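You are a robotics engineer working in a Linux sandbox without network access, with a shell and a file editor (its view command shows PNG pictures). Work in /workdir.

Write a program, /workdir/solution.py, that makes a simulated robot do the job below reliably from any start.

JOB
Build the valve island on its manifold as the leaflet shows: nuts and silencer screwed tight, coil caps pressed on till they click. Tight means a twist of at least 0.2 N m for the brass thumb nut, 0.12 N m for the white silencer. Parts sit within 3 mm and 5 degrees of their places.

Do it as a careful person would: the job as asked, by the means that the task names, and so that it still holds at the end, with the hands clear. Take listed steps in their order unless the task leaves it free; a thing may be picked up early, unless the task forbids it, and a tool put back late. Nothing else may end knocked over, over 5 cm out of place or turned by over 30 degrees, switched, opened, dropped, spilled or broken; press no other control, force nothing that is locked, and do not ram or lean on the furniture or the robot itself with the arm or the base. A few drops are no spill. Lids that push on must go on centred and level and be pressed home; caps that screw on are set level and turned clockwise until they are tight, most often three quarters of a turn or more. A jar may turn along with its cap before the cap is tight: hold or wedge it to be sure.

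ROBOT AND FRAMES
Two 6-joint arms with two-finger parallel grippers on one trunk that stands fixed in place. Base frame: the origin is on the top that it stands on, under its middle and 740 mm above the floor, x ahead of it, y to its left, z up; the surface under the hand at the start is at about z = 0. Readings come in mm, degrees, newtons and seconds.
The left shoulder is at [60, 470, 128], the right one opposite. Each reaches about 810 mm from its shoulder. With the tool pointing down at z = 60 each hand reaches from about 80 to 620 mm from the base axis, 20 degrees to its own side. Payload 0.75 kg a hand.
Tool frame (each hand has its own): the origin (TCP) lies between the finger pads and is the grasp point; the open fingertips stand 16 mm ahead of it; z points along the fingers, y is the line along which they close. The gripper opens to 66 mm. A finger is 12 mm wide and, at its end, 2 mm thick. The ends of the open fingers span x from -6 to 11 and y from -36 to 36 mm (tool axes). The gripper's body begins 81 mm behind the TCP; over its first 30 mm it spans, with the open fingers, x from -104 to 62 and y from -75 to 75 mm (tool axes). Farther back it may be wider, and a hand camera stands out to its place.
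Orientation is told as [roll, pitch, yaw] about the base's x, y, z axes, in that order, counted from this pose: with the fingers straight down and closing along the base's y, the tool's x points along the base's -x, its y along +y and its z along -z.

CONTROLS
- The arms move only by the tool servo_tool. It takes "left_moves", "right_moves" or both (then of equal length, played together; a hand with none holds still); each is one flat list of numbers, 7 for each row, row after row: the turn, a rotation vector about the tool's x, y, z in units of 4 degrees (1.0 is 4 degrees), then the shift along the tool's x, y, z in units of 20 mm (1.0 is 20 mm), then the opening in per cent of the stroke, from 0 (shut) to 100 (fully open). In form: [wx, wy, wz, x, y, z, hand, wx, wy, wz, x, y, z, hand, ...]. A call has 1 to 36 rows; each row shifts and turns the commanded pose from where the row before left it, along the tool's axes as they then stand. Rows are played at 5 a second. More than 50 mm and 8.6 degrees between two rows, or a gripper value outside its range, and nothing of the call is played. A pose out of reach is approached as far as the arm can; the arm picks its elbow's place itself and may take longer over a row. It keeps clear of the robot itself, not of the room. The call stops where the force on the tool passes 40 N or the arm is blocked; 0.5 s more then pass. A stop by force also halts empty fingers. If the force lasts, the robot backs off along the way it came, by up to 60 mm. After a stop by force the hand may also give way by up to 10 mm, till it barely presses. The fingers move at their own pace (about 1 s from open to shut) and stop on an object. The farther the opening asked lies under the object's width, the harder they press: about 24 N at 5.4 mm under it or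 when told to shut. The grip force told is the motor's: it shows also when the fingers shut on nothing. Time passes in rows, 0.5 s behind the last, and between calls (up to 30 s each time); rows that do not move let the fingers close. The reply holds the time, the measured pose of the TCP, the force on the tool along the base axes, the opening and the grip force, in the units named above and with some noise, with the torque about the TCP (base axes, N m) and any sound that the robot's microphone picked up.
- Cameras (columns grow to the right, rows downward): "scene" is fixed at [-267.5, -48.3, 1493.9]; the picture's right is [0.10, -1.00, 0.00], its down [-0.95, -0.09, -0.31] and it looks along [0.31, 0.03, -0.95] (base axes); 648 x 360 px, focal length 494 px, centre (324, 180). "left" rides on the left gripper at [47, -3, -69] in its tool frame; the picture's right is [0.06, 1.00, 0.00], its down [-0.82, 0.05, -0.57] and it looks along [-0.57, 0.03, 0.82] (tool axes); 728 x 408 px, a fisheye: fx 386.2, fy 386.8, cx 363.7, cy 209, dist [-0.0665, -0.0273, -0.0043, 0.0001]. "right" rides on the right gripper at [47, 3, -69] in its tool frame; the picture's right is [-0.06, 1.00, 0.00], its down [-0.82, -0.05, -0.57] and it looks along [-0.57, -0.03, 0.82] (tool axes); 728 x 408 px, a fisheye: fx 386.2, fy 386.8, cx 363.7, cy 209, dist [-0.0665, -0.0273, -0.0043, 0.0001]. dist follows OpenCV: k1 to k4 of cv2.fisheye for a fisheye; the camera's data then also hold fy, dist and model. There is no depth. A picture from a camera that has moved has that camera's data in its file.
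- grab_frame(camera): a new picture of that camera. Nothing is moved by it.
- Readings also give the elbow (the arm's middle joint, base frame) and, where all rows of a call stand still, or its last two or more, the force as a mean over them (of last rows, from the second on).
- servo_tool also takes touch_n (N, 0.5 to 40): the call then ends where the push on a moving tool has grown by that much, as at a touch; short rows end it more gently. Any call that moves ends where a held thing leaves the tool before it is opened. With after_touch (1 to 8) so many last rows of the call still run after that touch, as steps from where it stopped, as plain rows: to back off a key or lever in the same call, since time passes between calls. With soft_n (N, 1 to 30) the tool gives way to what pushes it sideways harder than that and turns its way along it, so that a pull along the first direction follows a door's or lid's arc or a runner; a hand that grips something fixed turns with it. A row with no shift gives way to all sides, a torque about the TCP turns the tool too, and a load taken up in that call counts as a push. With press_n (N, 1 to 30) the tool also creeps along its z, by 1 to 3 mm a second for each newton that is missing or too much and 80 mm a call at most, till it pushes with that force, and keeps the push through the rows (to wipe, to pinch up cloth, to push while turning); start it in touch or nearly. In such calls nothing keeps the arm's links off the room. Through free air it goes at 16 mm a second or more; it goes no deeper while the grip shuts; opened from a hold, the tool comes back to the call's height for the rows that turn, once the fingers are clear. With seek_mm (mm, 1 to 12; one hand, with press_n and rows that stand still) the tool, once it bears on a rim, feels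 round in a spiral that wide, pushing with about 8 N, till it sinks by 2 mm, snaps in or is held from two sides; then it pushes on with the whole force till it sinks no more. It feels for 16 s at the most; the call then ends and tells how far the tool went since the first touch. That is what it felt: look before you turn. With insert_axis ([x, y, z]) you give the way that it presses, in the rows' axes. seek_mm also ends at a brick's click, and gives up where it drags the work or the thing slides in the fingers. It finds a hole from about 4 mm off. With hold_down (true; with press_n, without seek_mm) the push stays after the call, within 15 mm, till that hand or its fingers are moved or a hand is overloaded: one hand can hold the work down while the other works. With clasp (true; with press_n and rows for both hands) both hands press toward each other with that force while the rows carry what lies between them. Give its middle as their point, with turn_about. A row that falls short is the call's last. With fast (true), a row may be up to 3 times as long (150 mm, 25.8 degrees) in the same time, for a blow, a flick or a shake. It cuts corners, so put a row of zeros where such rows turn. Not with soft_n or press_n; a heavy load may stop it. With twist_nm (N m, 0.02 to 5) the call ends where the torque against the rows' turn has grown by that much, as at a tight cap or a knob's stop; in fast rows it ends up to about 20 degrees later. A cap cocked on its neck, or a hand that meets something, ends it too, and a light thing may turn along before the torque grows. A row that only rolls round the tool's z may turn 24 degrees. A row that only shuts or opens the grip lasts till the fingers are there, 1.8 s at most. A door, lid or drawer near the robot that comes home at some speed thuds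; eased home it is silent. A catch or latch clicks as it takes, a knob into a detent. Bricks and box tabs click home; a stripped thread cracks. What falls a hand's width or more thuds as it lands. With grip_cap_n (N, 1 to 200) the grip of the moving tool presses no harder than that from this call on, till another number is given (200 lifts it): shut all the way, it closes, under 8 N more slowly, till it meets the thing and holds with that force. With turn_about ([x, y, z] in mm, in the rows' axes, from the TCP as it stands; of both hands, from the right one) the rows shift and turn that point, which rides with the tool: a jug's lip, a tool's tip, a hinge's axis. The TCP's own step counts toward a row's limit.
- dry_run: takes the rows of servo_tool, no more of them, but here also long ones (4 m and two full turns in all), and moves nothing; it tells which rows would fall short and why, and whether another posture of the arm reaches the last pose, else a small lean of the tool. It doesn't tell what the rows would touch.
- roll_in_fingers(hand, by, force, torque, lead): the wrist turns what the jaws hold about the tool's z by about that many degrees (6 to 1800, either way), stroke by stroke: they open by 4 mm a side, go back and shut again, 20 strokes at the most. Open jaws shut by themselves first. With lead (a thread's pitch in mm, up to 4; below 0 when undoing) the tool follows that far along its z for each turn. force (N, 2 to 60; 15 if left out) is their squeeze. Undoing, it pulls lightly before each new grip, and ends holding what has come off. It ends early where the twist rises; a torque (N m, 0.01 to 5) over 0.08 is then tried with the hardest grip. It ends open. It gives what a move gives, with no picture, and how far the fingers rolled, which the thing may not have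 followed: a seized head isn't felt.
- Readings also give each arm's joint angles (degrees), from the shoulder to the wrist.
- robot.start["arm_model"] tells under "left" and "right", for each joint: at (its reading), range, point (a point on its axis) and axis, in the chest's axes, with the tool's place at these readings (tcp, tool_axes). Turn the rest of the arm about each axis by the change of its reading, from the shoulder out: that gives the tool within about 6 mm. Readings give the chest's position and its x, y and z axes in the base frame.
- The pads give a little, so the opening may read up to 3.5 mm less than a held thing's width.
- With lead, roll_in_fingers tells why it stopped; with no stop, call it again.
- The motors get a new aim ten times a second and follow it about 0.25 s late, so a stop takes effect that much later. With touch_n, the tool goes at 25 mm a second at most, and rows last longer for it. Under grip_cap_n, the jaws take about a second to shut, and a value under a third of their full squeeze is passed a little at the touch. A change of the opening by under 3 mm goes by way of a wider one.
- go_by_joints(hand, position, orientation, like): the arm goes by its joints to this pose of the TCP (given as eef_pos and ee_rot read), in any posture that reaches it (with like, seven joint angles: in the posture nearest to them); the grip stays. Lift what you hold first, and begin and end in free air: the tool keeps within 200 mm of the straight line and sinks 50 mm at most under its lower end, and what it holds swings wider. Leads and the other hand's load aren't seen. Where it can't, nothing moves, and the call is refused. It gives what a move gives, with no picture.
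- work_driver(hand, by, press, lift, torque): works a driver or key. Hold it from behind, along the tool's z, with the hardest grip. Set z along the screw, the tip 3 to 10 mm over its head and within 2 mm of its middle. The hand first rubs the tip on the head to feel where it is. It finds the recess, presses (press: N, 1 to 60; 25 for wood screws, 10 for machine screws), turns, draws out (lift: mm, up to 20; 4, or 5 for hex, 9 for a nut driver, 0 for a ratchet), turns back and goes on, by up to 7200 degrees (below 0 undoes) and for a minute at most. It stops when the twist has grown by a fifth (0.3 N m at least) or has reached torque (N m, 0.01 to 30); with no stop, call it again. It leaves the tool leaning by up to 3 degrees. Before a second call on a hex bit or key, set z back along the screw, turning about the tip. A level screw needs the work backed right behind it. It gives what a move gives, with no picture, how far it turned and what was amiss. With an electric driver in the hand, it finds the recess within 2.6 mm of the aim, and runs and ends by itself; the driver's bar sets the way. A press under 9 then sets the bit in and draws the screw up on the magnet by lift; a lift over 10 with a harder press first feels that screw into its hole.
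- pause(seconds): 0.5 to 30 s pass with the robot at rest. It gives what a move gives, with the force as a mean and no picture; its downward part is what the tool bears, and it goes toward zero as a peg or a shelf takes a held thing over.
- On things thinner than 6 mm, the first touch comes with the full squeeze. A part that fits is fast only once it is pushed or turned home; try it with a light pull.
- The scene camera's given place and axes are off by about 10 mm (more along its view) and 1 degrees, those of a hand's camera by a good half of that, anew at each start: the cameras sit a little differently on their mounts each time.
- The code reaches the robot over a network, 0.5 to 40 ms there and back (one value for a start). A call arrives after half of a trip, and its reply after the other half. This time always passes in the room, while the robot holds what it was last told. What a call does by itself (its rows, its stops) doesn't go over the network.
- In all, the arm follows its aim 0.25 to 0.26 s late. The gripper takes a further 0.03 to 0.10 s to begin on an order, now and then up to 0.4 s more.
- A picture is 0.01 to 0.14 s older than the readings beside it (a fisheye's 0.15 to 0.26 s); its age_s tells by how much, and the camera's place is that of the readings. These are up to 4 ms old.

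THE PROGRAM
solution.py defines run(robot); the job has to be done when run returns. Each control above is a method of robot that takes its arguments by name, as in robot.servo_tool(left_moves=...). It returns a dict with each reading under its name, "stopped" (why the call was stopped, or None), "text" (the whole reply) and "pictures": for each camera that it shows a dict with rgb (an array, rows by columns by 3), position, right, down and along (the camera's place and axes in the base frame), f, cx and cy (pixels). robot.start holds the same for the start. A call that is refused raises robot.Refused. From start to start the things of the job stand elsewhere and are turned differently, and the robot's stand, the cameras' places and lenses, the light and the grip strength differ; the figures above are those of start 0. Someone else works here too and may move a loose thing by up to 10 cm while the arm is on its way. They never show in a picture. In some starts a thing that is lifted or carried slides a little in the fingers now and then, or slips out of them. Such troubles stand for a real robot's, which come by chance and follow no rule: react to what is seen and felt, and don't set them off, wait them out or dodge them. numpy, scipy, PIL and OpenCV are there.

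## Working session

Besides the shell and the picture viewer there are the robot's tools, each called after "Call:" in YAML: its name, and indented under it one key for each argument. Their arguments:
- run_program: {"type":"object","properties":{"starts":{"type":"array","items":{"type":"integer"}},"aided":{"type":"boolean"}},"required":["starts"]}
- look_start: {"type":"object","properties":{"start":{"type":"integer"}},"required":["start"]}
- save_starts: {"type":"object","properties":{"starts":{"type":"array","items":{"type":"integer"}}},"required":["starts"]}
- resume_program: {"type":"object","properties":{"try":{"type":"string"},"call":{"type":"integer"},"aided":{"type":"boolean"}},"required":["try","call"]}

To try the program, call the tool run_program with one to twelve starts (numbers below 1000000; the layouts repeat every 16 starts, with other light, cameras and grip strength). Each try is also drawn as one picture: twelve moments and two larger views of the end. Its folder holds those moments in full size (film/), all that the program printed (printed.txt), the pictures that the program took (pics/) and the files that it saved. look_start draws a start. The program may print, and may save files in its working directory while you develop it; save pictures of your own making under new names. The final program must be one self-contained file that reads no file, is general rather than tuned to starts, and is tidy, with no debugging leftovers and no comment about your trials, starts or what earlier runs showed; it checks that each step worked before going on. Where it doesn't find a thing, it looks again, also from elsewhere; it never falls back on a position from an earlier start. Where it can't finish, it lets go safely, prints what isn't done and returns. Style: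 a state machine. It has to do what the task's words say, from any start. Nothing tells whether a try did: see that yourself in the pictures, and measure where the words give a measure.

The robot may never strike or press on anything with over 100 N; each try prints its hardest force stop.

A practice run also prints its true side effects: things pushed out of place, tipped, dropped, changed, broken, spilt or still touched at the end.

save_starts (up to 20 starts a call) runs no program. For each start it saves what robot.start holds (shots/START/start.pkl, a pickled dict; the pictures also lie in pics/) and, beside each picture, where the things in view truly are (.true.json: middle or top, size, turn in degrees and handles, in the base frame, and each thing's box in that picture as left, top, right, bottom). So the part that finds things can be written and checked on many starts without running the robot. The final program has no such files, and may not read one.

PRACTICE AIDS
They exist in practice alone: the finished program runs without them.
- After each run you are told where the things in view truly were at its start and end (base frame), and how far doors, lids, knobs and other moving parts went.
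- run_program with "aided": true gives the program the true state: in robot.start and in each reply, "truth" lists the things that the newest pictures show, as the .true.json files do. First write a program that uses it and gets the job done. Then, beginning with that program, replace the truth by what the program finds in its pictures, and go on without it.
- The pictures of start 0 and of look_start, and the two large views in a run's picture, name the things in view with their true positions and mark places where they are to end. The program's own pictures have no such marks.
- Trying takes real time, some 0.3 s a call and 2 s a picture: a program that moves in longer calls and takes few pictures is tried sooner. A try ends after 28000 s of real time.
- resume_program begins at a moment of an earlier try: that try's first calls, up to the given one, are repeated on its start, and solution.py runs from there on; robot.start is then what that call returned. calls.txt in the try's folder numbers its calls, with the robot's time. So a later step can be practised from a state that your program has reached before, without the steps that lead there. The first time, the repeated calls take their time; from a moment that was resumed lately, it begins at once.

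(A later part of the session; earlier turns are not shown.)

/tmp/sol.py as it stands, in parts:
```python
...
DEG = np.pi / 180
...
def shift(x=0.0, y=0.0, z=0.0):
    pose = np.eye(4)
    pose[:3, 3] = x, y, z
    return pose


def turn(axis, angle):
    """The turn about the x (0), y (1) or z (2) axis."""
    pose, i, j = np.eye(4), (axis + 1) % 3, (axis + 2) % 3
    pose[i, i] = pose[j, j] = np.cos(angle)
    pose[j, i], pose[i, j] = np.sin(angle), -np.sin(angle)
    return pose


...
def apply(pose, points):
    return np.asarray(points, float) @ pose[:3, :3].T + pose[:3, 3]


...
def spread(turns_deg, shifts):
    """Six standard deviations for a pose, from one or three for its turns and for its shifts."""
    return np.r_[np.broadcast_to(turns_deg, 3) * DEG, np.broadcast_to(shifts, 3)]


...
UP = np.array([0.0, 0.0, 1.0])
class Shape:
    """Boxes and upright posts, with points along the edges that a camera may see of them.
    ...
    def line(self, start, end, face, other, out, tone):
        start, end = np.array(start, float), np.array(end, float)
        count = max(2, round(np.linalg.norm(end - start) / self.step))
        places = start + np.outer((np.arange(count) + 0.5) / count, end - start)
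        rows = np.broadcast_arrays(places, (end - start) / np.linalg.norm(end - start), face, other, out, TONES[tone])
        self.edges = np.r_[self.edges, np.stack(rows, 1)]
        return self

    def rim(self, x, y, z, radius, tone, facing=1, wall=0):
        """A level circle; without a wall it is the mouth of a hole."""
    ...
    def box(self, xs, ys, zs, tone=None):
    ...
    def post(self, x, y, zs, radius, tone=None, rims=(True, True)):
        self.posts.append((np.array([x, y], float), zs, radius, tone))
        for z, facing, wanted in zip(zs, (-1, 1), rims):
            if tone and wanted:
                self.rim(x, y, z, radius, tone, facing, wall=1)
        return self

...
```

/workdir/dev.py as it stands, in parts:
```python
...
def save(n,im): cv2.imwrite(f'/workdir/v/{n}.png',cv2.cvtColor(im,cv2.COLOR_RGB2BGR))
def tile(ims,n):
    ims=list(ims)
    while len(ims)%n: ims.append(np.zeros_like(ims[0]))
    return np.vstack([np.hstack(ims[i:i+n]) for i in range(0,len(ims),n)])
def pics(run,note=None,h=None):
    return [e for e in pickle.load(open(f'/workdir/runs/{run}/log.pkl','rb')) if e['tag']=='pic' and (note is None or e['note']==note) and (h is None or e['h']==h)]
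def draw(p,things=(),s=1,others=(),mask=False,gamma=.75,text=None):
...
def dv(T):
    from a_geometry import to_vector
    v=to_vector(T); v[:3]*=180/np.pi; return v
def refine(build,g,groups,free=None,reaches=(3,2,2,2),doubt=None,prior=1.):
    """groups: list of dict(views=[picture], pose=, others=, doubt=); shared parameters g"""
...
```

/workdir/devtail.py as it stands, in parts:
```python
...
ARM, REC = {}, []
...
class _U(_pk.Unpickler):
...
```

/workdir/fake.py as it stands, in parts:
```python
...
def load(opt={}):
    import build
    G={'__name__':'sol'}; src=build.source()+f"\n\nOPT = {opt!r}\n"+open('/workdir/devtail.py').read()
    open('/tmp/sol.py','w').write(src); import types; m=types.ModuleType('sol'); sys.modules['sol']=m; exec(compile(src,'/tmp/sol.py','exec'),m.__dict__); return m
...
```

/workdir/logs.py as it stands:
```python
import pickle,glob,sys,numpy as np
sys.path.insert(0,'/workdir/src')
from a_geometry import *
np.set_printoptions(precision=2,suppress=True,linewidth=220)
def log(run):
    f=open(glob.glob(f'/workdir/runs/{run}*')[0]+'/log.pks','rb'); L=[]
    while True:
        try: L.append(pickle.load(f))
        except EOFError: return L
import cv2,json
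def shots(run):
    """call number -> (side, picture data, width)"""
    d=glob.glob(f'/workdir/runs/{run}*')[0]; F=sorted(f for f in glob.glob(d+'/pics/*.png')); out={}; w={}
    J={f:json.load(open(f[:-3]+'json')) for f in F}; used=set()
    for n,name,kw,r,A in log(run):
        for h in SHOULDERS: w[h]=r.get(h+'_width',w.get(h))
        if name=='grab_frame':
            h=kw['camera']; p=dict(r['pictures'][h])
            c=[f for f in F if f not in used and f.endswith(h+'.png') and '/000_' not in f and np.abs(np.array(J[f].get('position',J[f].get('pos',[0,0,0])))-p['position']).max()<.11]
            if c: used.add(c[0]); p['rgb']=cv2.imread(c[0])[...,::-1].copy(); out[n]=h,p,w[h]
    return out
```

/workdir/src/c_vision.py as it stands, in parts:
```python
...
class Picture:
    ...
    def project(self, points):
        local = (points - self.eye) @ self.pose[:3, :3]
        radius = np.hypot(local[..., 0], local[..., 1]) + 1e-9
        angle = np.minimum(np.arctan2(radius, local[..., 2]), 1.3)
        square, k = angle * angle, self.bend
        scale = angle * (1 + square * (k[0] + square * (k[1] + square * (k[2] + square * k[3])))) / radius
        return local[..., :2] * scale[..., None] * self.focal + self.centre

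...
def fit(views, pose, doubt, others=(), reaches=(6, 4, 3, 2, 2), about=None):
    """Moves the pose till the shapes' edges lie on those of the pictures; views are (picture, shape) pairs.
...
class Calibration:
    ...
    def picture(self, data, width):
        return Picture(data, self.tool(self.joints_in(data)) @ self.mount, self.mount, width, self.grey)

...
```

View /workdir/v/a.png

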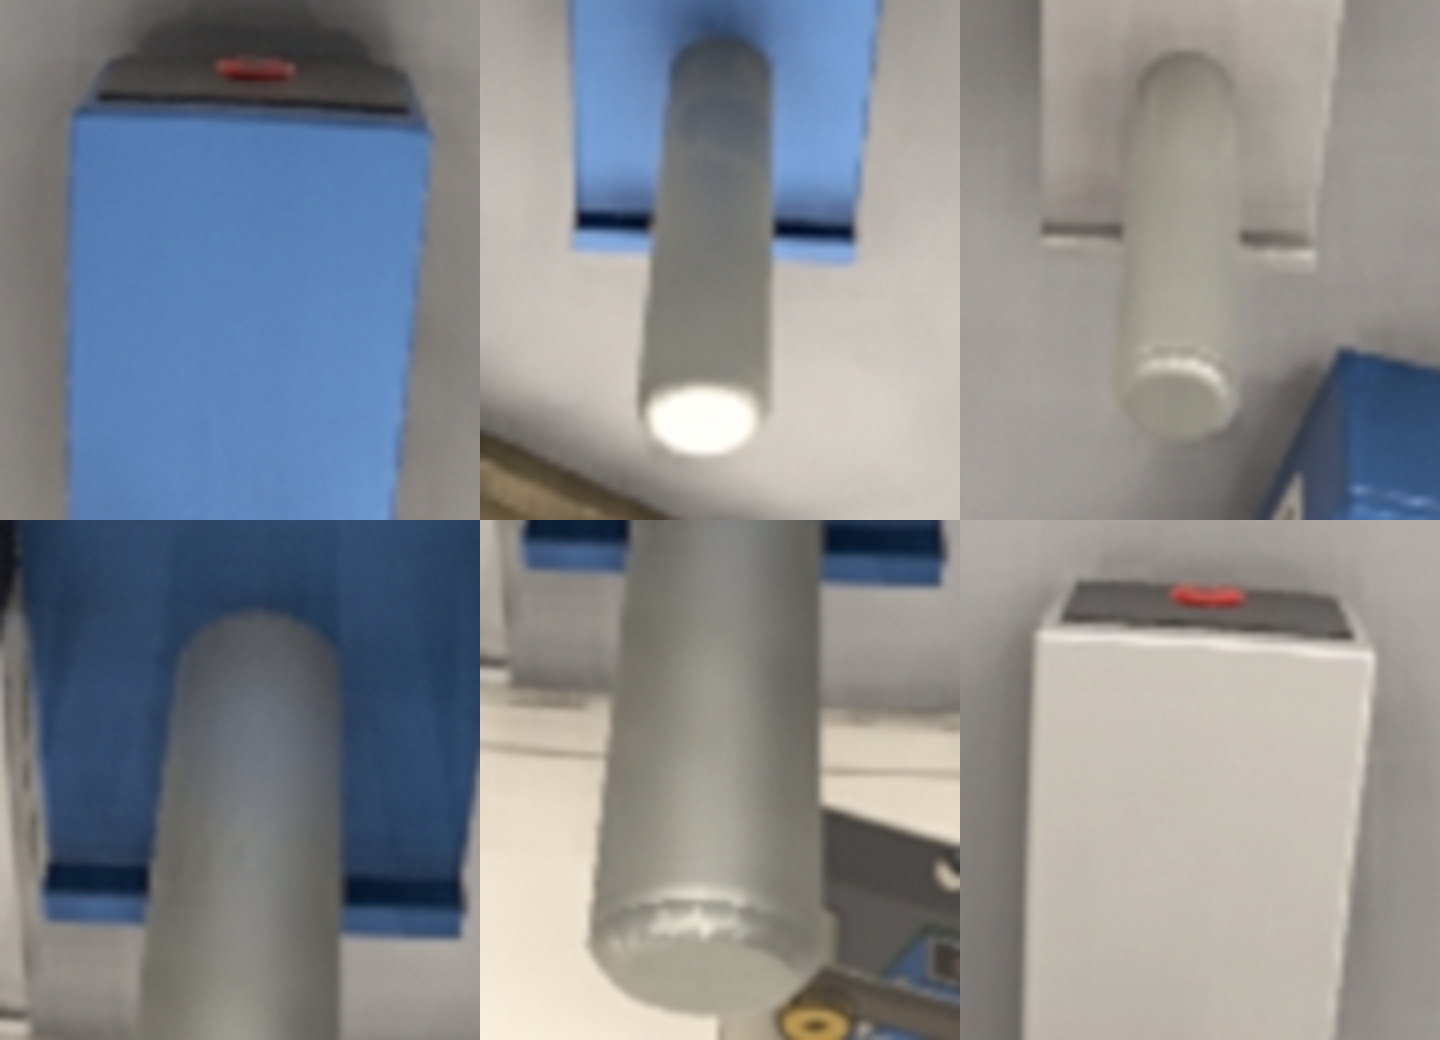

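```bash
cd /workdir; cat > t10.py <<'E'
from logs import *
from dev import *
from c_vision import *
import fake
C=pickle.load(open('v/cal.pkl','rb')); L=pickle.load(open('runs/006_start0/log.pkl','rb')); M=L[0]['M']
def build(g):
    s=Shape().box((-g['f'],g['b']),(-g['w'],g['w']),(g['z0'],g['h']),"any")
    s.box((g['lx'],g['b']),(-g['w'],g['w']),(g['h'],g['lh']),"any")
    s.post(17,0,(g['h'],g['tw']),g['r'],"any",rims=(True,False))
    s.line((-g['f']-.3,-g['ly'],g['lz']),(-g['f']-.3,g['ly'],g['lz']),(-1,0,0),0,UP,"dark")
    return s.rim(17,0,g['tt'],g['tr'],"any")
g=dict(f=34.8,b=34.8,w=12.85,h=23,z0=0.,lx=32.1,lh=26,tw=61,r=4.42,tt=62.5,tr=3.55,ly=11,lz=21)
G=[]
for name,c in (('blue',(174,288)),('silver',(227,413))):
    t=[t for t in L[0]['truth'] if np.hypot(*(np.array(t['centre'][:2])-c))<5][0]
    T=shift(c[0]-M[0],c[1]-M[1],0)@turn(2,(t['yaw']+90)*DEG)
    P=[C[0,'left'].picture(e['pic'],66) for e in pics('006_start0',name)]
    T=fit([(p,build(g)) for p in P],T,spread((.2,.2,3),(3,3,.5))).pose
    for p in P: G.append(dict(views=[p],pose=T,doubt=spread(.15,.4)))
m=fake.load(); m.REC[:]=[None]; job,_=m._U(open('runs/013_start1/st/0240.pkl','rb')).load(); cal=job.arms[0].calibration; S=shots('013')
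for n,T in ((215,shift(179.5,344.7,.5)@turn(2,-148*DEG)),(243,shift(-104.7,301.4,.7)@turn(2,77.3*DEG)),(224,shift(-3,71.2,56.5)@turn(2,-.4*DEG)),(228,shift(1,71.7,47)),(230,shift(.3,72.5,52.5))):
    p=cal.picture(S[n][1],S[n][2]); f=fit([(p,build(g))],T,spread(.5,2),reaches=(9,7,5,3,2,2)); print(n,dv(f.pose),f.support); G.append(dict(views=[p],pose=f.pose,doubt=spread(.3,.6)))
g=refine(build,g,G,free=[k for k in g if k not in('ly',)],reaches=(3,3,2,2,2))
print([round(x['support'],2) for x in G]); print([dv(x['pose']).round(1) for x in G[-5:]])
def crop(x):
    p=x['views'][0]; im=draw(p,[(build(g),x['pose'])],2); u=(p.project(apply(x['pose'],[5,0,30.]))*2).astype(int); y=np.clip(u[1]-260,0,816-520); xx=np.clip(u[0]-150,0,1456-300); return im[y:y+520,xx:xx+300]
save('a',tile([crop(x) for x in G[1:-5:3][:5]+G[-5:]],5))
E
python3 t10.py
```

```text
215 [  -0.17    0.34 -148.11  181.2   345.93    0.06] 0.8725948269801591
243 [   0.2     0.16   77.24 -104.68  301.65    1.16] 0.7998416811973392
224 [ 0.05  0.25 -0.13 -4.75 71.46 56.47] 0.8418905363667235
228 [ 0.35 -0.26  0.11  1.66 72.14 46.94] 0.5752424573049627
230 [ 0.34 -0.39  0.29  0.48 72.73 52.99] 0.6126272292450413
{'f': (34.7, 0.08), 'b': (34.78, 0.06), 'w': (12.78, 0.02), 'h': (23.16, 0.2), 'z0': (0.55, 0.24), 'lx': (32.24, 0.06), 'lh': (25.93, 0.21), 'tw': (61.0, 3.16), 'r': (4.47, 0.02), 'tt': (62.4, 0.18), 'tr': (3.6, 0.05), 'lz': (24.5, 0.4)} 0.767
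[np.float64(0.88), np.float64(0.91), np.float64(0.87), np.float64(0.74), np.float64(0.83), np.float64(0.86), np.float64(0.93), np.float64(0.51), np.float64(0.55), np.float64(0.58), np.float64(0.54), np.float64(0.93), np.float64(0.83), np.float64(0.93), np.float64(0.64), np.float64(0.75)]
[array([  -0.1,    0.4, -148.1,  181.4,  346.1,    0.2]), array([   0.3,    0. ,   77.3, -104.8,  301.2,    1.6]), array([ 0.1,  0.4, -0.1, -4.7, 71.5, 56.5]), array([ 0.3, -0.3,  0.2,  1.6, 72.1, 47. ]), array([ 0.3, -0.5,  0.4,  0.4, 72.8, 53. ])]
```

View /workdir/v/a.png

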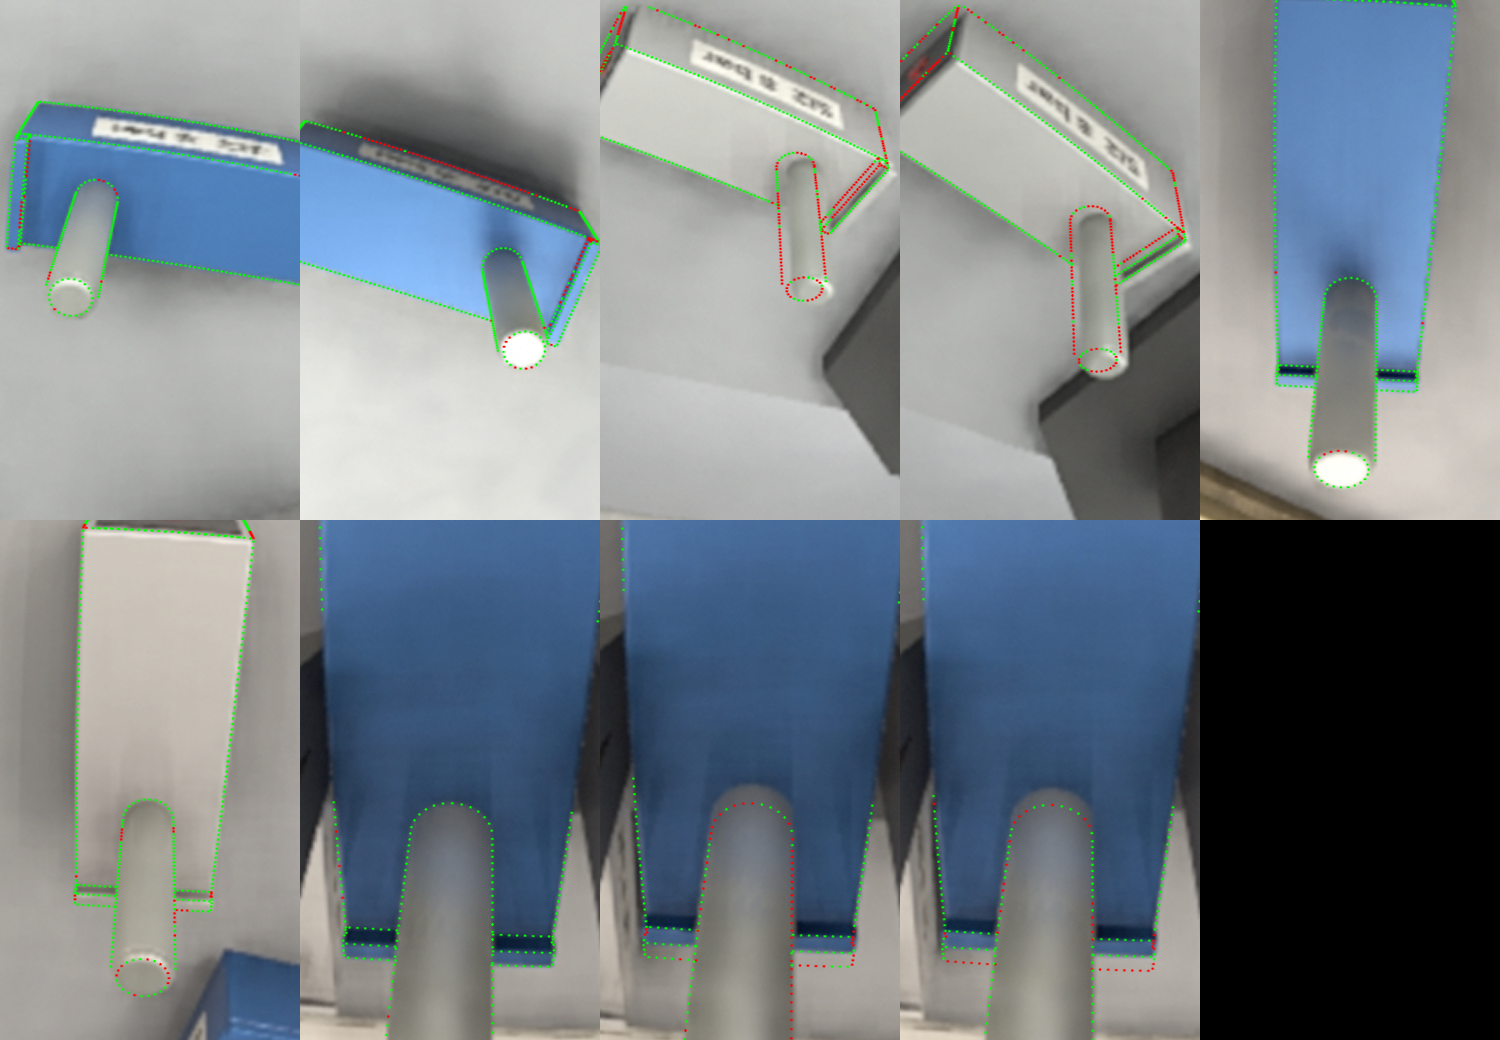

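```bash
cd /workdir; ls; wc -l src/*; ls runs
```

```text
__pycache__
build.py
cam0.py
collect6.py
dev.py
devtail.py
fake.py
fit0.py
lib0.py
logs.py
old
pics
runs
shots
show.py
solution.py
src
start0
t1.py
t10.py
t2.py
t3.py
t4.py
t5.py
t6.py
t7.py
t8.py
t9.py
tr.sh
up.py
v
  135 src/a_geometry.py
  319 src/b_shapes.py
  325 src/c_vision.py
  123 src/d_arm.py
  155 src/e_plan.py
  281 src/f_job.py
 1338 total
002_start6
003_start0
004_start0
004_start1
004_start2
005_start0
005_start13
005_start7
006_start0
006_start1
006_start10
006_start11
006_start2
006_start3
006_start4
006_start5
006_start6
006_start7
006_start8
006_start9
007_start0
007_start1
008_start3
009_start1
010_start1
011_start1
012_start1
013_start1
```

```bash
cd /workdir; cat src/a_geometry.py src/b_shapes.py
```

```text
"""Builds the valve island of the leaflet with two arms and their hand cameras.

Lengths are in mm, angles in radians unless a name says degrees, poses are 4 x 4 matrices. The joint
readings are some degrees off, so each arm is first calibrated on the manifold; "world" poses are poses in
the frame that both arms then share. A state machine fetches, fits, fastens and checks one part after another.
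"""
import functools
import itertools
from dataclasses import dataclass, field

import cv2
import numpy as np
from scipy.optimize import least_squares
from scipy.spatial.transform import Rotation

cv2.setNumThreads(1)
DEG = np.pi / 180


# ------------------------------------------------------------------------------------------------ geometry

def shift(x=0.0, y=0.0, z=0.0):
    pose = np.eye(4)
    pose[:3, 3] = x, y, z
    return pose


def turn(axis, angle):
    """The turn about the x (0), y (1) or z (2) axis."""
    pose, i, j = np.eye(4), (axis + 1) % 3, (axis + 2) % 3
    pose[i, i] = pose[j, j] = np.cos(angle)
    pose[j, i], pose[i, j] = np.sin(angle), -np.sin(angle)
    return pose


def from_vector(vector):
    """The pose with this rotation vector (first three numbers) and position (last three)."""
    pose = shift(*vector[3:])
    pose[:3, :3] = cv2.Rodrigues(np.array(vector[:3], float))[0]
    return pose


def to_vector(pose):
    return np.r_[Rotation.from_matrix(pose[:3, :3]).as_rotvec(), pose[:3, 3]]


def inverse(pose):
    back = np.eye(4)
    back[:3, :3] = pose[:3, :3].T
    back[:3, 3] = -back[:3, :3] @ pose[:3, 3]
    return back


def apply(pose, points):
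    return np.asarray(points, float) @ pose[:3, :3].T + pose[:3, 3]


def heading(pose):
    return np.arctan2(pose[1, 0], pose[0, 0])


def tilt(pose):
    return np.arccos(np.clip(pose[2, 2], -1, 1))


def apart(a, b):
    """The level distance between two poses."""
    return np.hypot(*(a[:2, 3] - b[:2, 3]))


def between(a, b, share):
    """The pose that share of the straight way from a to b."""
    return a @ from_vector(share * to_vector(inverse(a) @ b))


def spread(turns_deg, shifts):
    """Six standard deviations for a pose, from one or three for its turns and for its shifts."""
    return np.r_[np.broadcast_to(turns_deg, 3) * DEG, np.broadcast_to(shifts, 3)]


def grid(*axes):
    """All triples from three lists of numbers."""
    return np.stack(np.meshgrid(*axes, indexing="ij"), -1).reshape(-1, 3)


def steps(limit, step):
    return np.arange(-(limit // step), limit // step + 1) * step


DOWN = turn(1, np.pi)


def tool_pose(position, yaw=0.0, pitch=0.0):
    """Fingers down; the camera looks along yaw, and a pitch leans the fingertips toward its side."""
    return shift(*position) @ turn(2, yaw) @ turn(1, pitch) @ DOWN


# ---------------------------------------------------------------------------------------------- kinematics

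SHOULDERS = {"left": np.array([60.0, 470.0, 128.0]), "right": np.array([60.0, -470.0, 128.0])}
UPPER_ARM, ELBOW_BEND, FOREARM, HAND = 305.86, 11.227 * DEG, 300.0, 199.7
JOINT_RANGE = np.array([[-170, -95, 24, -100, 10, -168], [170, 66, 172, 100, 122, 168]]) * DEG


def forward(side, q):
    """The tool's pose at these joint angles."""
    elbow = shift(*SHOULDERS[side]) @ turn(2, q[0]) @ turn(1, q[1] + ELBOW_BEND) @ shift(z=UPPER_ARM)
    wrist = elbow @ turn(1, q[2] - ELBOW_BEND - np.pi / 2) @ shift(x=FOREARM)
    return wrist @ turn(0, q[3]) @ turn(1, q[4]) @ turn(0, q[5]) @ turn(1, np.pi / 2) @ shift(z=HAND)


def joints_for(side, tool):
    """The joint angles for this pose of the tool; the arm is stretched where the pose is too far."""
    wrist = tool[:3, 3] - HAND * tool[:3, 2] - SHOULDERS[side]
    reach = min(np.linalg.norm(wrist), UPPER_ARM + FOREARM - 1e-6)
    at_shoulder = np.arccos((UPPER_ARM ** 2 + reach ** 2 - FOREARM ** 2) / (2 * UPPER_ARM * reach))
    at_elbow = np.arccos((UPPER_ARM ** 2 + FOREARM ** 2 - reach ** 2) / (2 * UPPER_ARM * FOREARM))
    waist = np.arctan2(wrist[1], wrist[0])
    shoulder = np.arctan2(np.hypot(*wrist[:2]), wrist[2]) - at_shoulder - ELBOW_BEND
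    elbow = np.pi - at_elbow + ELBOW_BEND
    rest = turn(1, np.pi / 2 - shoulder - elbow) @ turn(2, -waist) @ tool @ turn(1, -np.pi / 2)
    return np.array([waist, shoulder, elbow, np.arctan2(rest[1, 0], -rest[2, 0]),
                     np.arccos(np.clip(rest[0, 0], -1, 1)), np.arctan2(rest[0, 1], rest[0, 2])])


def tool_reading(reply, side):
    pose = shift(*reply[side + "_eef_pos"])
    pose[:3, :3] = Rotation.from_euler("xyz", reply[side + "_ee_rot"], degrees=True).as_matrix()
    return pose @ DOWN


def camera_reading(data):
    pose = shift(*data["position"])
    pose[:3, :3] = Rotation.from_matrix(np.c_[data["right"], data["down"], data["along"]]).as_matrix()
    return pose
from a_geometry import *


# -------------------------------------------------------------------------------------------------- shapes

# How the colour changes from inside a thing to outside it.
TONES = {"any": (0, 0, 0), "dark": (0.58, 0.58, 0.58), "light": (-0.58, -0.58, -0.58), "green": (1, -1, 0),
         "yellow": (-0.5, -0.5, 1), "blue": (1, 0, -1), "brass": (-1, 0, 1)}
UP = np.array([0.0, 0.0, 1.0])


class Shape:
    """Boxes and upright posts, with points along the edges that a camera may see of them.

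    Each edge point has six vectors: its place, the edge's direction, the normals of the two faces that meet
    there, the way out of the thing and the tone.
    """

    def __init__(self, step=1.0):
        """Straight edges get a point every step, round ones every mm."""
        self.step, self.boxes, self.posts, self.edges = step, [], [], np.zeros((0, 6, 3))

    def members(self, pose):
        """The (shape, pose) pairs that may hide this one's edges."""
        return [(self, pose)] if self.boxes or self.posts else []

    def line(self, start, end, face, other, out, tone):
        start, end = np.array(start, float), np.array(end, float)
        count = max(2, round(np.linalg.norm(end - start) / self.step))
        places = start + np.outer((np.arange(count) + 0.5) / count, end - start)
        rows = np.broadcast_arrays(places, (end - start) / np.linalg.norm(end - start), face, other, out, TONES[tone])
        self.edges = np.r_[self.edges, np.stack(rows, 1)]
        return self

    def rim(self, x, y, z, radius, tone, facing=1, wall=0):
        """A level circle; without a wall it is the mouth of a hole."""
        count = max(12, round(2 * np.pi * radius))
        angles = np.arange(count) * 2 * np.pi / count
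        out = np.c_[np.cos(angles), np.sin(angles), 0 * angles]
        rows = np.broadcast_arrays(out * radius + (x, y, z), np.cross(UP, out), facing * UP, wall * out,
                                   out + wall * facing * UP, TONES[tone])
        self.edges = np.r_[self.edges, np.stack(rows, 1)]
        return self

    def box(self, xs, ys, zs, tone=None):
        ends, axes = np.array([xs, ys, zs], float).T, np.eye(3)
        self.boxes.append(ends)
        for a, i, j in itertools.product(range(3), (0, 1), (0, 1)) if tone else ():
            b, c = (a + 1) % 3, (a + 2) % 3
            corners = ends.copy()
            corners[:, b], corners[:, c] = ends[i, b], ends[j, c]
            face, other = (2 * i - 1) * axes[b], (2 * j - 1) * axes[c]
            self.line(*corners, face, other, face + other, tone)
        return self

    def post(self, x, y, zs, radius, tone=None, rims=(True, True)):
        self.posts.append((np.array([x, y], float), zs, radius, tone))
        for z, facing, wanted in zip(zs, (-1, 1), rims):
            if tone and wanted:
                self.rim(x, y, z, radius, tone, facing, wall=1)
        return self

    def edges_from(self, eye):
        """Place, direction, way out and tone of the edge points that face this eye."""
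        place, along, face, other, out, tone = self.edges.transpose(1, 0, 2)
        first, second = ((eye - place) * face).sum(1) > 0, ((eye - place) * other).sum(1) > 0
        rows = [np.stack([place, along, out, tone * (first != second)[:, None]], 1)[first | second]]
        for centre, zs, radius, tone in self.posts:
            way = eye[:2] - centre
            if tone and np.hypot(*way) > 1.3 * radius:
                heights = np.arange(zs[0] + self.step / 2, zs[1], self.step)
                for sign in (-1, 1):
                    angle = np.arctan2(way[1], way[0]) + sign * np.arccos(radius / np.hypot(*way))
                    out = np.array([np.cos(angle), np.sin(angle), 0])
                    places = np.r_[centre, 0] + radius * out + np.outer(heights, UP)
                    rows.append(np.stack(np.broadcast_arrays(places, UP, out, TONES[tone]), 1))
        return np.concatenate(rows)

    def solids(self):
        """The boxes' low and high corners; the posts' middles, feet, tops and radii."""
        boxes = np.reshape(self.boxes, (-1, 2, 3))
        posts = np.reshape([(*centre, *zs, radius) for centre, zs, radius, _ in self.posts], (-1, 5))
        return boxes[:, 0], boxes[:, 1], posts[:, :2], *posts[:, 2:].T

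    def bounds(self):
        """The middle and half the size of a box round the solids."""
        lows, highs, middles, feet, tops, radii = self.solids
        corners = np.r_[lows, highs, np.c_[middles - radii[:, None], feet], np.c_[middles + radii[:, None], tops]]
        return (corners.min(0) + corners.max(0)) / 2, np.ptp(corners, axis=0) / 2

    def hides(self, eye, points, grow):
        """Which points lie behind or inside the solids, seen from the eye."""
        lows, highs, middles, feet, tops, radii = self.solids
        rays = points - eye + 1e-9
        a, b = (lows - grow - eye) / rays[:, None], (highs + grow - eye) / rays[:, None]
        square, starts = (rays[:, :2] ** 2).sum(1, keepdims=True), eye[:2] - middles
        nearest = -rays[:, :2] @ starts.T / square
        half = np.sqrt(np.maximum(nearest ** 2 - ((starts ** 2).sum(1) - (radii + grow) ** 2) / square, 0))
        c, d = (feet - grow - eye[2]) / rays[:, 2:], (tops + grow - eye[2]) / rays[:, 2:]
        enter = np.hstack([np.minimum(a, b).max(2), np.maximum(nearest - half, np.minimum(c, d))])
        leave = np.hstack([np.maximum(a, b).min(2), np.minimum(nearest + half, np.maximum(c, d))])
        return ((leave > enter) & (enter < 1) & (leave > 0)).any(1)

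    def distance(self, points):
        """How far each point is from the solids; below zero inside them."""
        lows, highs, middles, feet, tops, radii = self.solids
        points = points[:, None]
        beside = np.linalg.norm(points[..., :2] - middles, axis=2) - radii
        above = np.maximum(feet - points[..., 2], points[..., 2] - tops)
        beyond = np.hstack([np.maximum(lows - points, points - highs), np.dstack([beside, above, beside - 1e3])])
        return (np.linalg.norm(np.maximum(beyond, 0), axis=2) + np.minimum(beyond.max(2), 0)).min(1)


class Group:
    """Several (shape, pose) pairs that are looked for as one."""

    def __init__(self, things):
        self.things = things

    def members(self, pose):
        return [(shape, pose @ own) for shape, own in self.things]

    def edges_from(self, eye):
        parts = [(shape.edges_from(apply(inverse(pose), eye)), pose) for shape, pose in self.things]
        return np.concatenate([np.hstack([apply(pose, rows[:, :1]), rows[:, 1:3] @ pose[:3, :3].T, rows[:, 3:]])
                               for rows, pose in parts])


# The world's origin is on the table under the manifold's middle, with x toward its back and y to the left.
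DECK = 32.0
STATIONS = (72.0, 24.0, -24.0, -72.0)
STUD_X, STUD_Y, STUD_SHOULDER, STUD_TOP = -22.0, 120.0, DECK + 26.3, DECK + 50.0
EXHAUST = (27.0, -120.0)
DOWEL_TOP = DECK + 10.7
PLATE_HEIGHT, VALVE_HEIGHT, TUBE_X, TUBE_TOP, COIL_HEIGHT, BAR_HEIGHT = 3.0, 23.0, 17.0, 63.0, 30.0, 8.0


def manifold_shape():
    shape = Shape(4).box((-44.9, 44.9), (-144.8, 144.8), (0, DECK), "dark").rim(*EXHAUST, DECK, 6.5, "dark")
    shape.box((-60, -45), (-90, 90), (8, 24)).box((-15, 15), (-170, 170), (0, 7))
    for y in STATIONS:
        for x in (-14, 0, 14):
            shape.rim(x, y, DECK + 0.3, 3.27, "dark")
        for x in (-28, 28):
            shape.post(x, y, (DECK, DOWEL_TOP), 2.5)
    for y in (-STUD_Y, STUD_Y):
        shape.post(STUD_X, y, (DECK, STUD_SHOULDER), 6.9, "any", rims=(False, True))
        shape.post(STUD_X, y, (STUD_SHOULDER, STUD_TOP), 2.9, "any", rims=(False, False))
    return shape


def plate_shape():
    shape = Shape().box((-34.85, 34.85), (-12.9, 12.9), (0, PLATE_HEIGHT), "green")
    for x, radius in ((-28, 3.17), (-14, 4.1), (0, 4.1), (14, 4.1), (28, 3.17)):
        shape.rim(x, 0, PLATE_HEIGHT, radius, "any")
    return shape


def valve_shape(tone):
    shape = Shape().box((-34.8, 34.8), (-12.85, 12.85), (0, VALVE_HEIGHT), tone)
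    shape.box((32.1, 34.8), (-12.85, 12.85), (VALVE_HEIGHT, 26), tone)
    shape.post(TUBE_X, 0, (VALVE_HEIGHT, TUBE_TOP - 2), 4.42, "any", rims=(True, False))
    return shape.rim(TUBE_X, 0, TUBE_TOP - 1, 3.55, "any")


def coil_shape():
    shape = Shape().box((-13.87, 13.87), (-12.87, 12.87), (0, COIL_HEIGHT), "dark").rim(0, 0, COIL_HEIGHT, 5.2, "dark")
    shape.box((-17.9, -13.87), (-8.8, 8.8), (8.3, 25.9), "dark")
    for y in (-5, 5):
        shape.box((-24.9, -17.9), (y - 0.4, y + 0.4), (16.3, 22), "brass")
    return shape


def bar_shape():
    shape = Shape(2).box((-133.9, 133.9), (-7.93, 7.93), (0.2, BAR_HEIGHT - 0.2), "dark")
    return shape.rim(-STUD_Y, 0, BAR_HEIGHT, 3.55, "dark").rim(STUD_Y, 0, BAR_HEIGHT, 3.55, "dark")


def cap_shape():
    return Shape().post(0, 0, (0, 12.2), 9.47, "yellow").post(0, 0, (12.2, 14), 8.05).rim(0, 0, 14, 8.05, "any")


def nut_shape():
    return Shape().post(0, 0, (0, 6.1), 7).post(0, 0, (6.1, 15.9), 12.35, "brass").rim(0, 0, 15.9, 3.13, "dark")


def silencer_shape():
    shape = Shape().post(0, 0, (0, 10), 6).post(0, 0, (10, 17), 11.4)
    return shape.post(0, 0, (17, 49.6), 11.47, "any").rim(0, 0, 51.1, 9.9, "any")


def leaflet_shape():
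    """The board in its own plane: x runs up it from the middle of its foot."""
    shape = Shape(4).box((0, 297), (-211, 211), (-4, 0))
    for start, end, out in (((0, -210), (0, 210), (-1, 0, 0)), ((0, 210), (297, 210), (0, 1, 0)),
                            ((0, -210), (297, -210), (0, -1, 0))):
        shape.line((*start, 0), (*end, 0), UP, 0, out, "light")
    return shape


def robot_shape():
    """What stands on the table of the robot, in its base frame: the mast and the arms' feet."""
    shape = Shape().post(-10, 0, (0, 45), 50).post(-10, 0, (45, 100), 38).post(-15, 0, (100, 700), 22)
    for x, y, _ in SHOULDERS.values():
        shape.post(x, y, (0, 8), 100).post(x, y, (8, 165), 70)
    return shape


def finger_shape(width):
    """Three sharp edges of each finger, in the tool's frame."""
    shape = Shape()
    for sign in (-1, 1):
        y = sign * width / 2
        for start, end, out in (((9, y, 16), (-1, y, 16), UP),
                                ((-1.8, y + sign * 0.15, 14), (-15.6, y + sign * 4, -23.5), (-1, 0, 0)),
                                ((9.2, y + sign * 2.7, 14), (14, y + sign * 13.5, -10.5), (1, sign, 0))):
            shape.line(start, end, -UP, 0, out, "dark")
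    return shape


def finger_corners(width, sign, z):
    """The corners of a cut through one finger, in the tool's frame."""
    back = 16 - z
    return [(x, sign * (width / 2 + y), z) for x in (-1.2 - 0.37 * back, 9 + 0.2 * back)
            for y in (0.1 * back, 2 + 0.44 * back)]


@functools.lru_cache
def hand_points(width):
    """Points over the fingers, their rail, the two camera cases and the wrist, in the tool's frame."""
    boxes = [((-22, 22), (-77, 77), (-104, -79)), ((22, 60), (-11, 11), (-91, -71)),
             ((-112, -38), (-22, 22), (-138, -90)), ((-38, 38), (-38, 38), (-220, -104))]
    points = [grid(*(np.linspace(low, high, (high - low) // 18 + 2) for low, high in box)) for box in boxes]
    for sign, back in itertools.product((-1, 1), (0, 4, 9, 15, 22, 30, 39, 49, 60, 72)):
        ys = sign * (width / 2 + np.linspace(0.1 * back, min(2 + 0.44 * back, 28), 2 + back // 25))
        points.append(grid(np.linspace(-1.2 - 0.37 * back, 9 + 0.27 * back, 3 + back // 12), ys, [16 - back]))
    return np.concatenate(points)


def clearance(points, things, limit=20.0):
    """How near the points come to any of these (shape, pose) pairs, up to the limit."""
    for shape, pose in things:
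        (middle, half), local = shape.bounds, apply(inverse(pose), points)
        near = local[(np.abs(local - middle) < half + max(limit, 0)).all(1)]
        limit = min(limit, shape.distance(near).min()) if len(near) else limit
    return limit


MANIFOLD, LEAFLET, ROBOT = manifold_shape(), leaflet_shape(), robot_shape()
LEAFLET_LEAN = shift(z=4) @ turn(1, -61 * DEG)
TABLE = np.array([[-415.0, -590.0], [365.0, 590.0]])

# Colours against the table's grey: the ranges of red, green and blue as shares of the greatest, and of that.
COLOURS = {"green": ((0, 0.78), (1, 1), (0, 0.85), (0.25, 9)), "blue": ((0, 0.75), (0, 0.9), (1, 1), (0.3, 9)),
           "yellow": ((0.88, 1), (0.85, 1), (0, 0.62), (0.4, 9)), "brass": ((0.95, 1), (0.6, 1), (0, 0.78), (0.3, 9)),
           "white": ((0.85, 1), (0.85, 1), (0.8, 1), (1.05, 9)), "grey": ((0.85, 1), (0.85, 1), (0.85, 1), (0.62, 9)),
           "black": ((0.8, 1), (0.8, 1), (0.8, 1), (0, 0.85)), "steel": ((0.93, 1), (0.85, 1), (0.75, 1), (0.2, 1.3))}


@dataclass(eq=False)
class Kind:
    """A kind of part. Its frame is at its foot, with x along its length; the fingers close along its y."""
    name: str
    count: int
    shape: Shape
    colour: str
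    length: float
    width: float
    top: float
    ends: int  # How many turns about z leave it alike; 0 if it is round.
    patches: list  # Where its top shows its colour.
    hold: float  # How far over its foot the fingertips take it.
    entry: float  # How far over its seat it first meets what guides it.
    places: tuple = (0,)  # Where along it the fingertips may take it.
    rest: float = 0.0  # How far over the table it may lie.

    def points(self):
        """Points over its solids."""
        middle, half = self.shape.bounds
        points = middle + grid(*(np.linspace(-size, size, int(size / 3) + 2) for size in half))
        return points[self.shape.distance(points) < 2]


RING = [(np.cos(a), np.sin(a)) for a in np.arange(8) * np.pi / 4]
VALVE_TOP = list(itertools.product(range(-28, 9, 6), (-8, 0, 8)))
PLATE = Kind("seal plate", 4, plate_shape(), "green", 70, 26, PLATE_HEIGHT, 2,
             list(itertools.product(range(-28, 29, 7), (-8.5, 8.5))), hold=-1.5, entry=11, rest=14)
BLUE_VALVE = Kind("blue valve", 2, valve_shape("blue"), "blue", 70, 26, VALVE_HEIGHT, 1, VALVE_TOP,
                  hold=10, entry=8, places=(0, -6, 8, -14))
SILVER_VALVE = Kind("silver valve", 2, valve_shape("any"), "grey", 70, 26, VALVE_HEIGHT, 1, VALVE_TOP,
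                    hold=10, entry=8, places=(0, -6, 8, -14))
BAR = Kind("clamp bar", 1, bar_shape(), "steel", 268, 16, BAR_HEIGHT, 2, [(x, 0) for x in range(-108, 109, 9)],
           hold=0, entry=STUD_TOP - STUD_SHOULDER, rest=8)
NUT = Kind("brass nut", 2, nut_shape(), "brass", 25, 25, 16, 0, [(8 * x, 8 * y) for x, y in RING],
           hold=4, entry=16, places=(-4,))
SILENCER = Kind("silencer", 1, silencer_shape(), "white", 23, 23, 51, 0, [(5 * x, 5 * y) for x, y in RING],
                hold=32, entry=10, places=(-4,))
COIL = Kind("coil", 4, coil_shape(), "black", 28, 26, COIL_HEIGHT, 1, [(9 * x, 9 * y) for x, y in RING],
            hold=13, entry=TUBE_TOP - VALVE_HEIGHT)
CAP = Kind("coil cap", 4, cap_shape(), "yellow", 19, 19, 14, 0, [(0, 0)] + [(3 * x, 3 * y) for x, y in RING],
           hold=3, entry=10)
KINDS = (PLATE, BLUE_VALVE, CAP, NUT, BAR, COIL, SILENCER, SILVER_VALVE)


def leaflet_steps():
    """The kinds of part and their seats in the world, in the leaflet's order."""
    plate_top = DECK + PLATE_HEIGHT
    valve_top = plate_top + VALVE_HEIGHT
    valves = (BLUE_VALVE, SILVER_VALVE, SILVER_VALVE, BLUE_VALVE)
    return [*((PLATE, shift(0, y, DECK)) for y in STATIONS),
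            *((kind, shift(0, y, plate_top)) for kind, y in zip(valves, STATIONS)),
            (BAR, shift(STUD_X, 0, STUD_SHOULDER) @ turn(2, np.pi / 2)),
            *((NUT, shift(STUD_X, y, STUD_SHOULDER + BAR_HEIGHT)) for y in (STUD_Y, -STUD_Y)),
            (SILENCER, shift(*EXHAUST, DECK - 10)),
            *((COIL, shift(TUBE_X, y, valve_top)) for y in STATIONS),
            *((CAP, shift(TUBE_X, y, valve_top + COIL_HEIGHT)) for y in STATIONS)]
```

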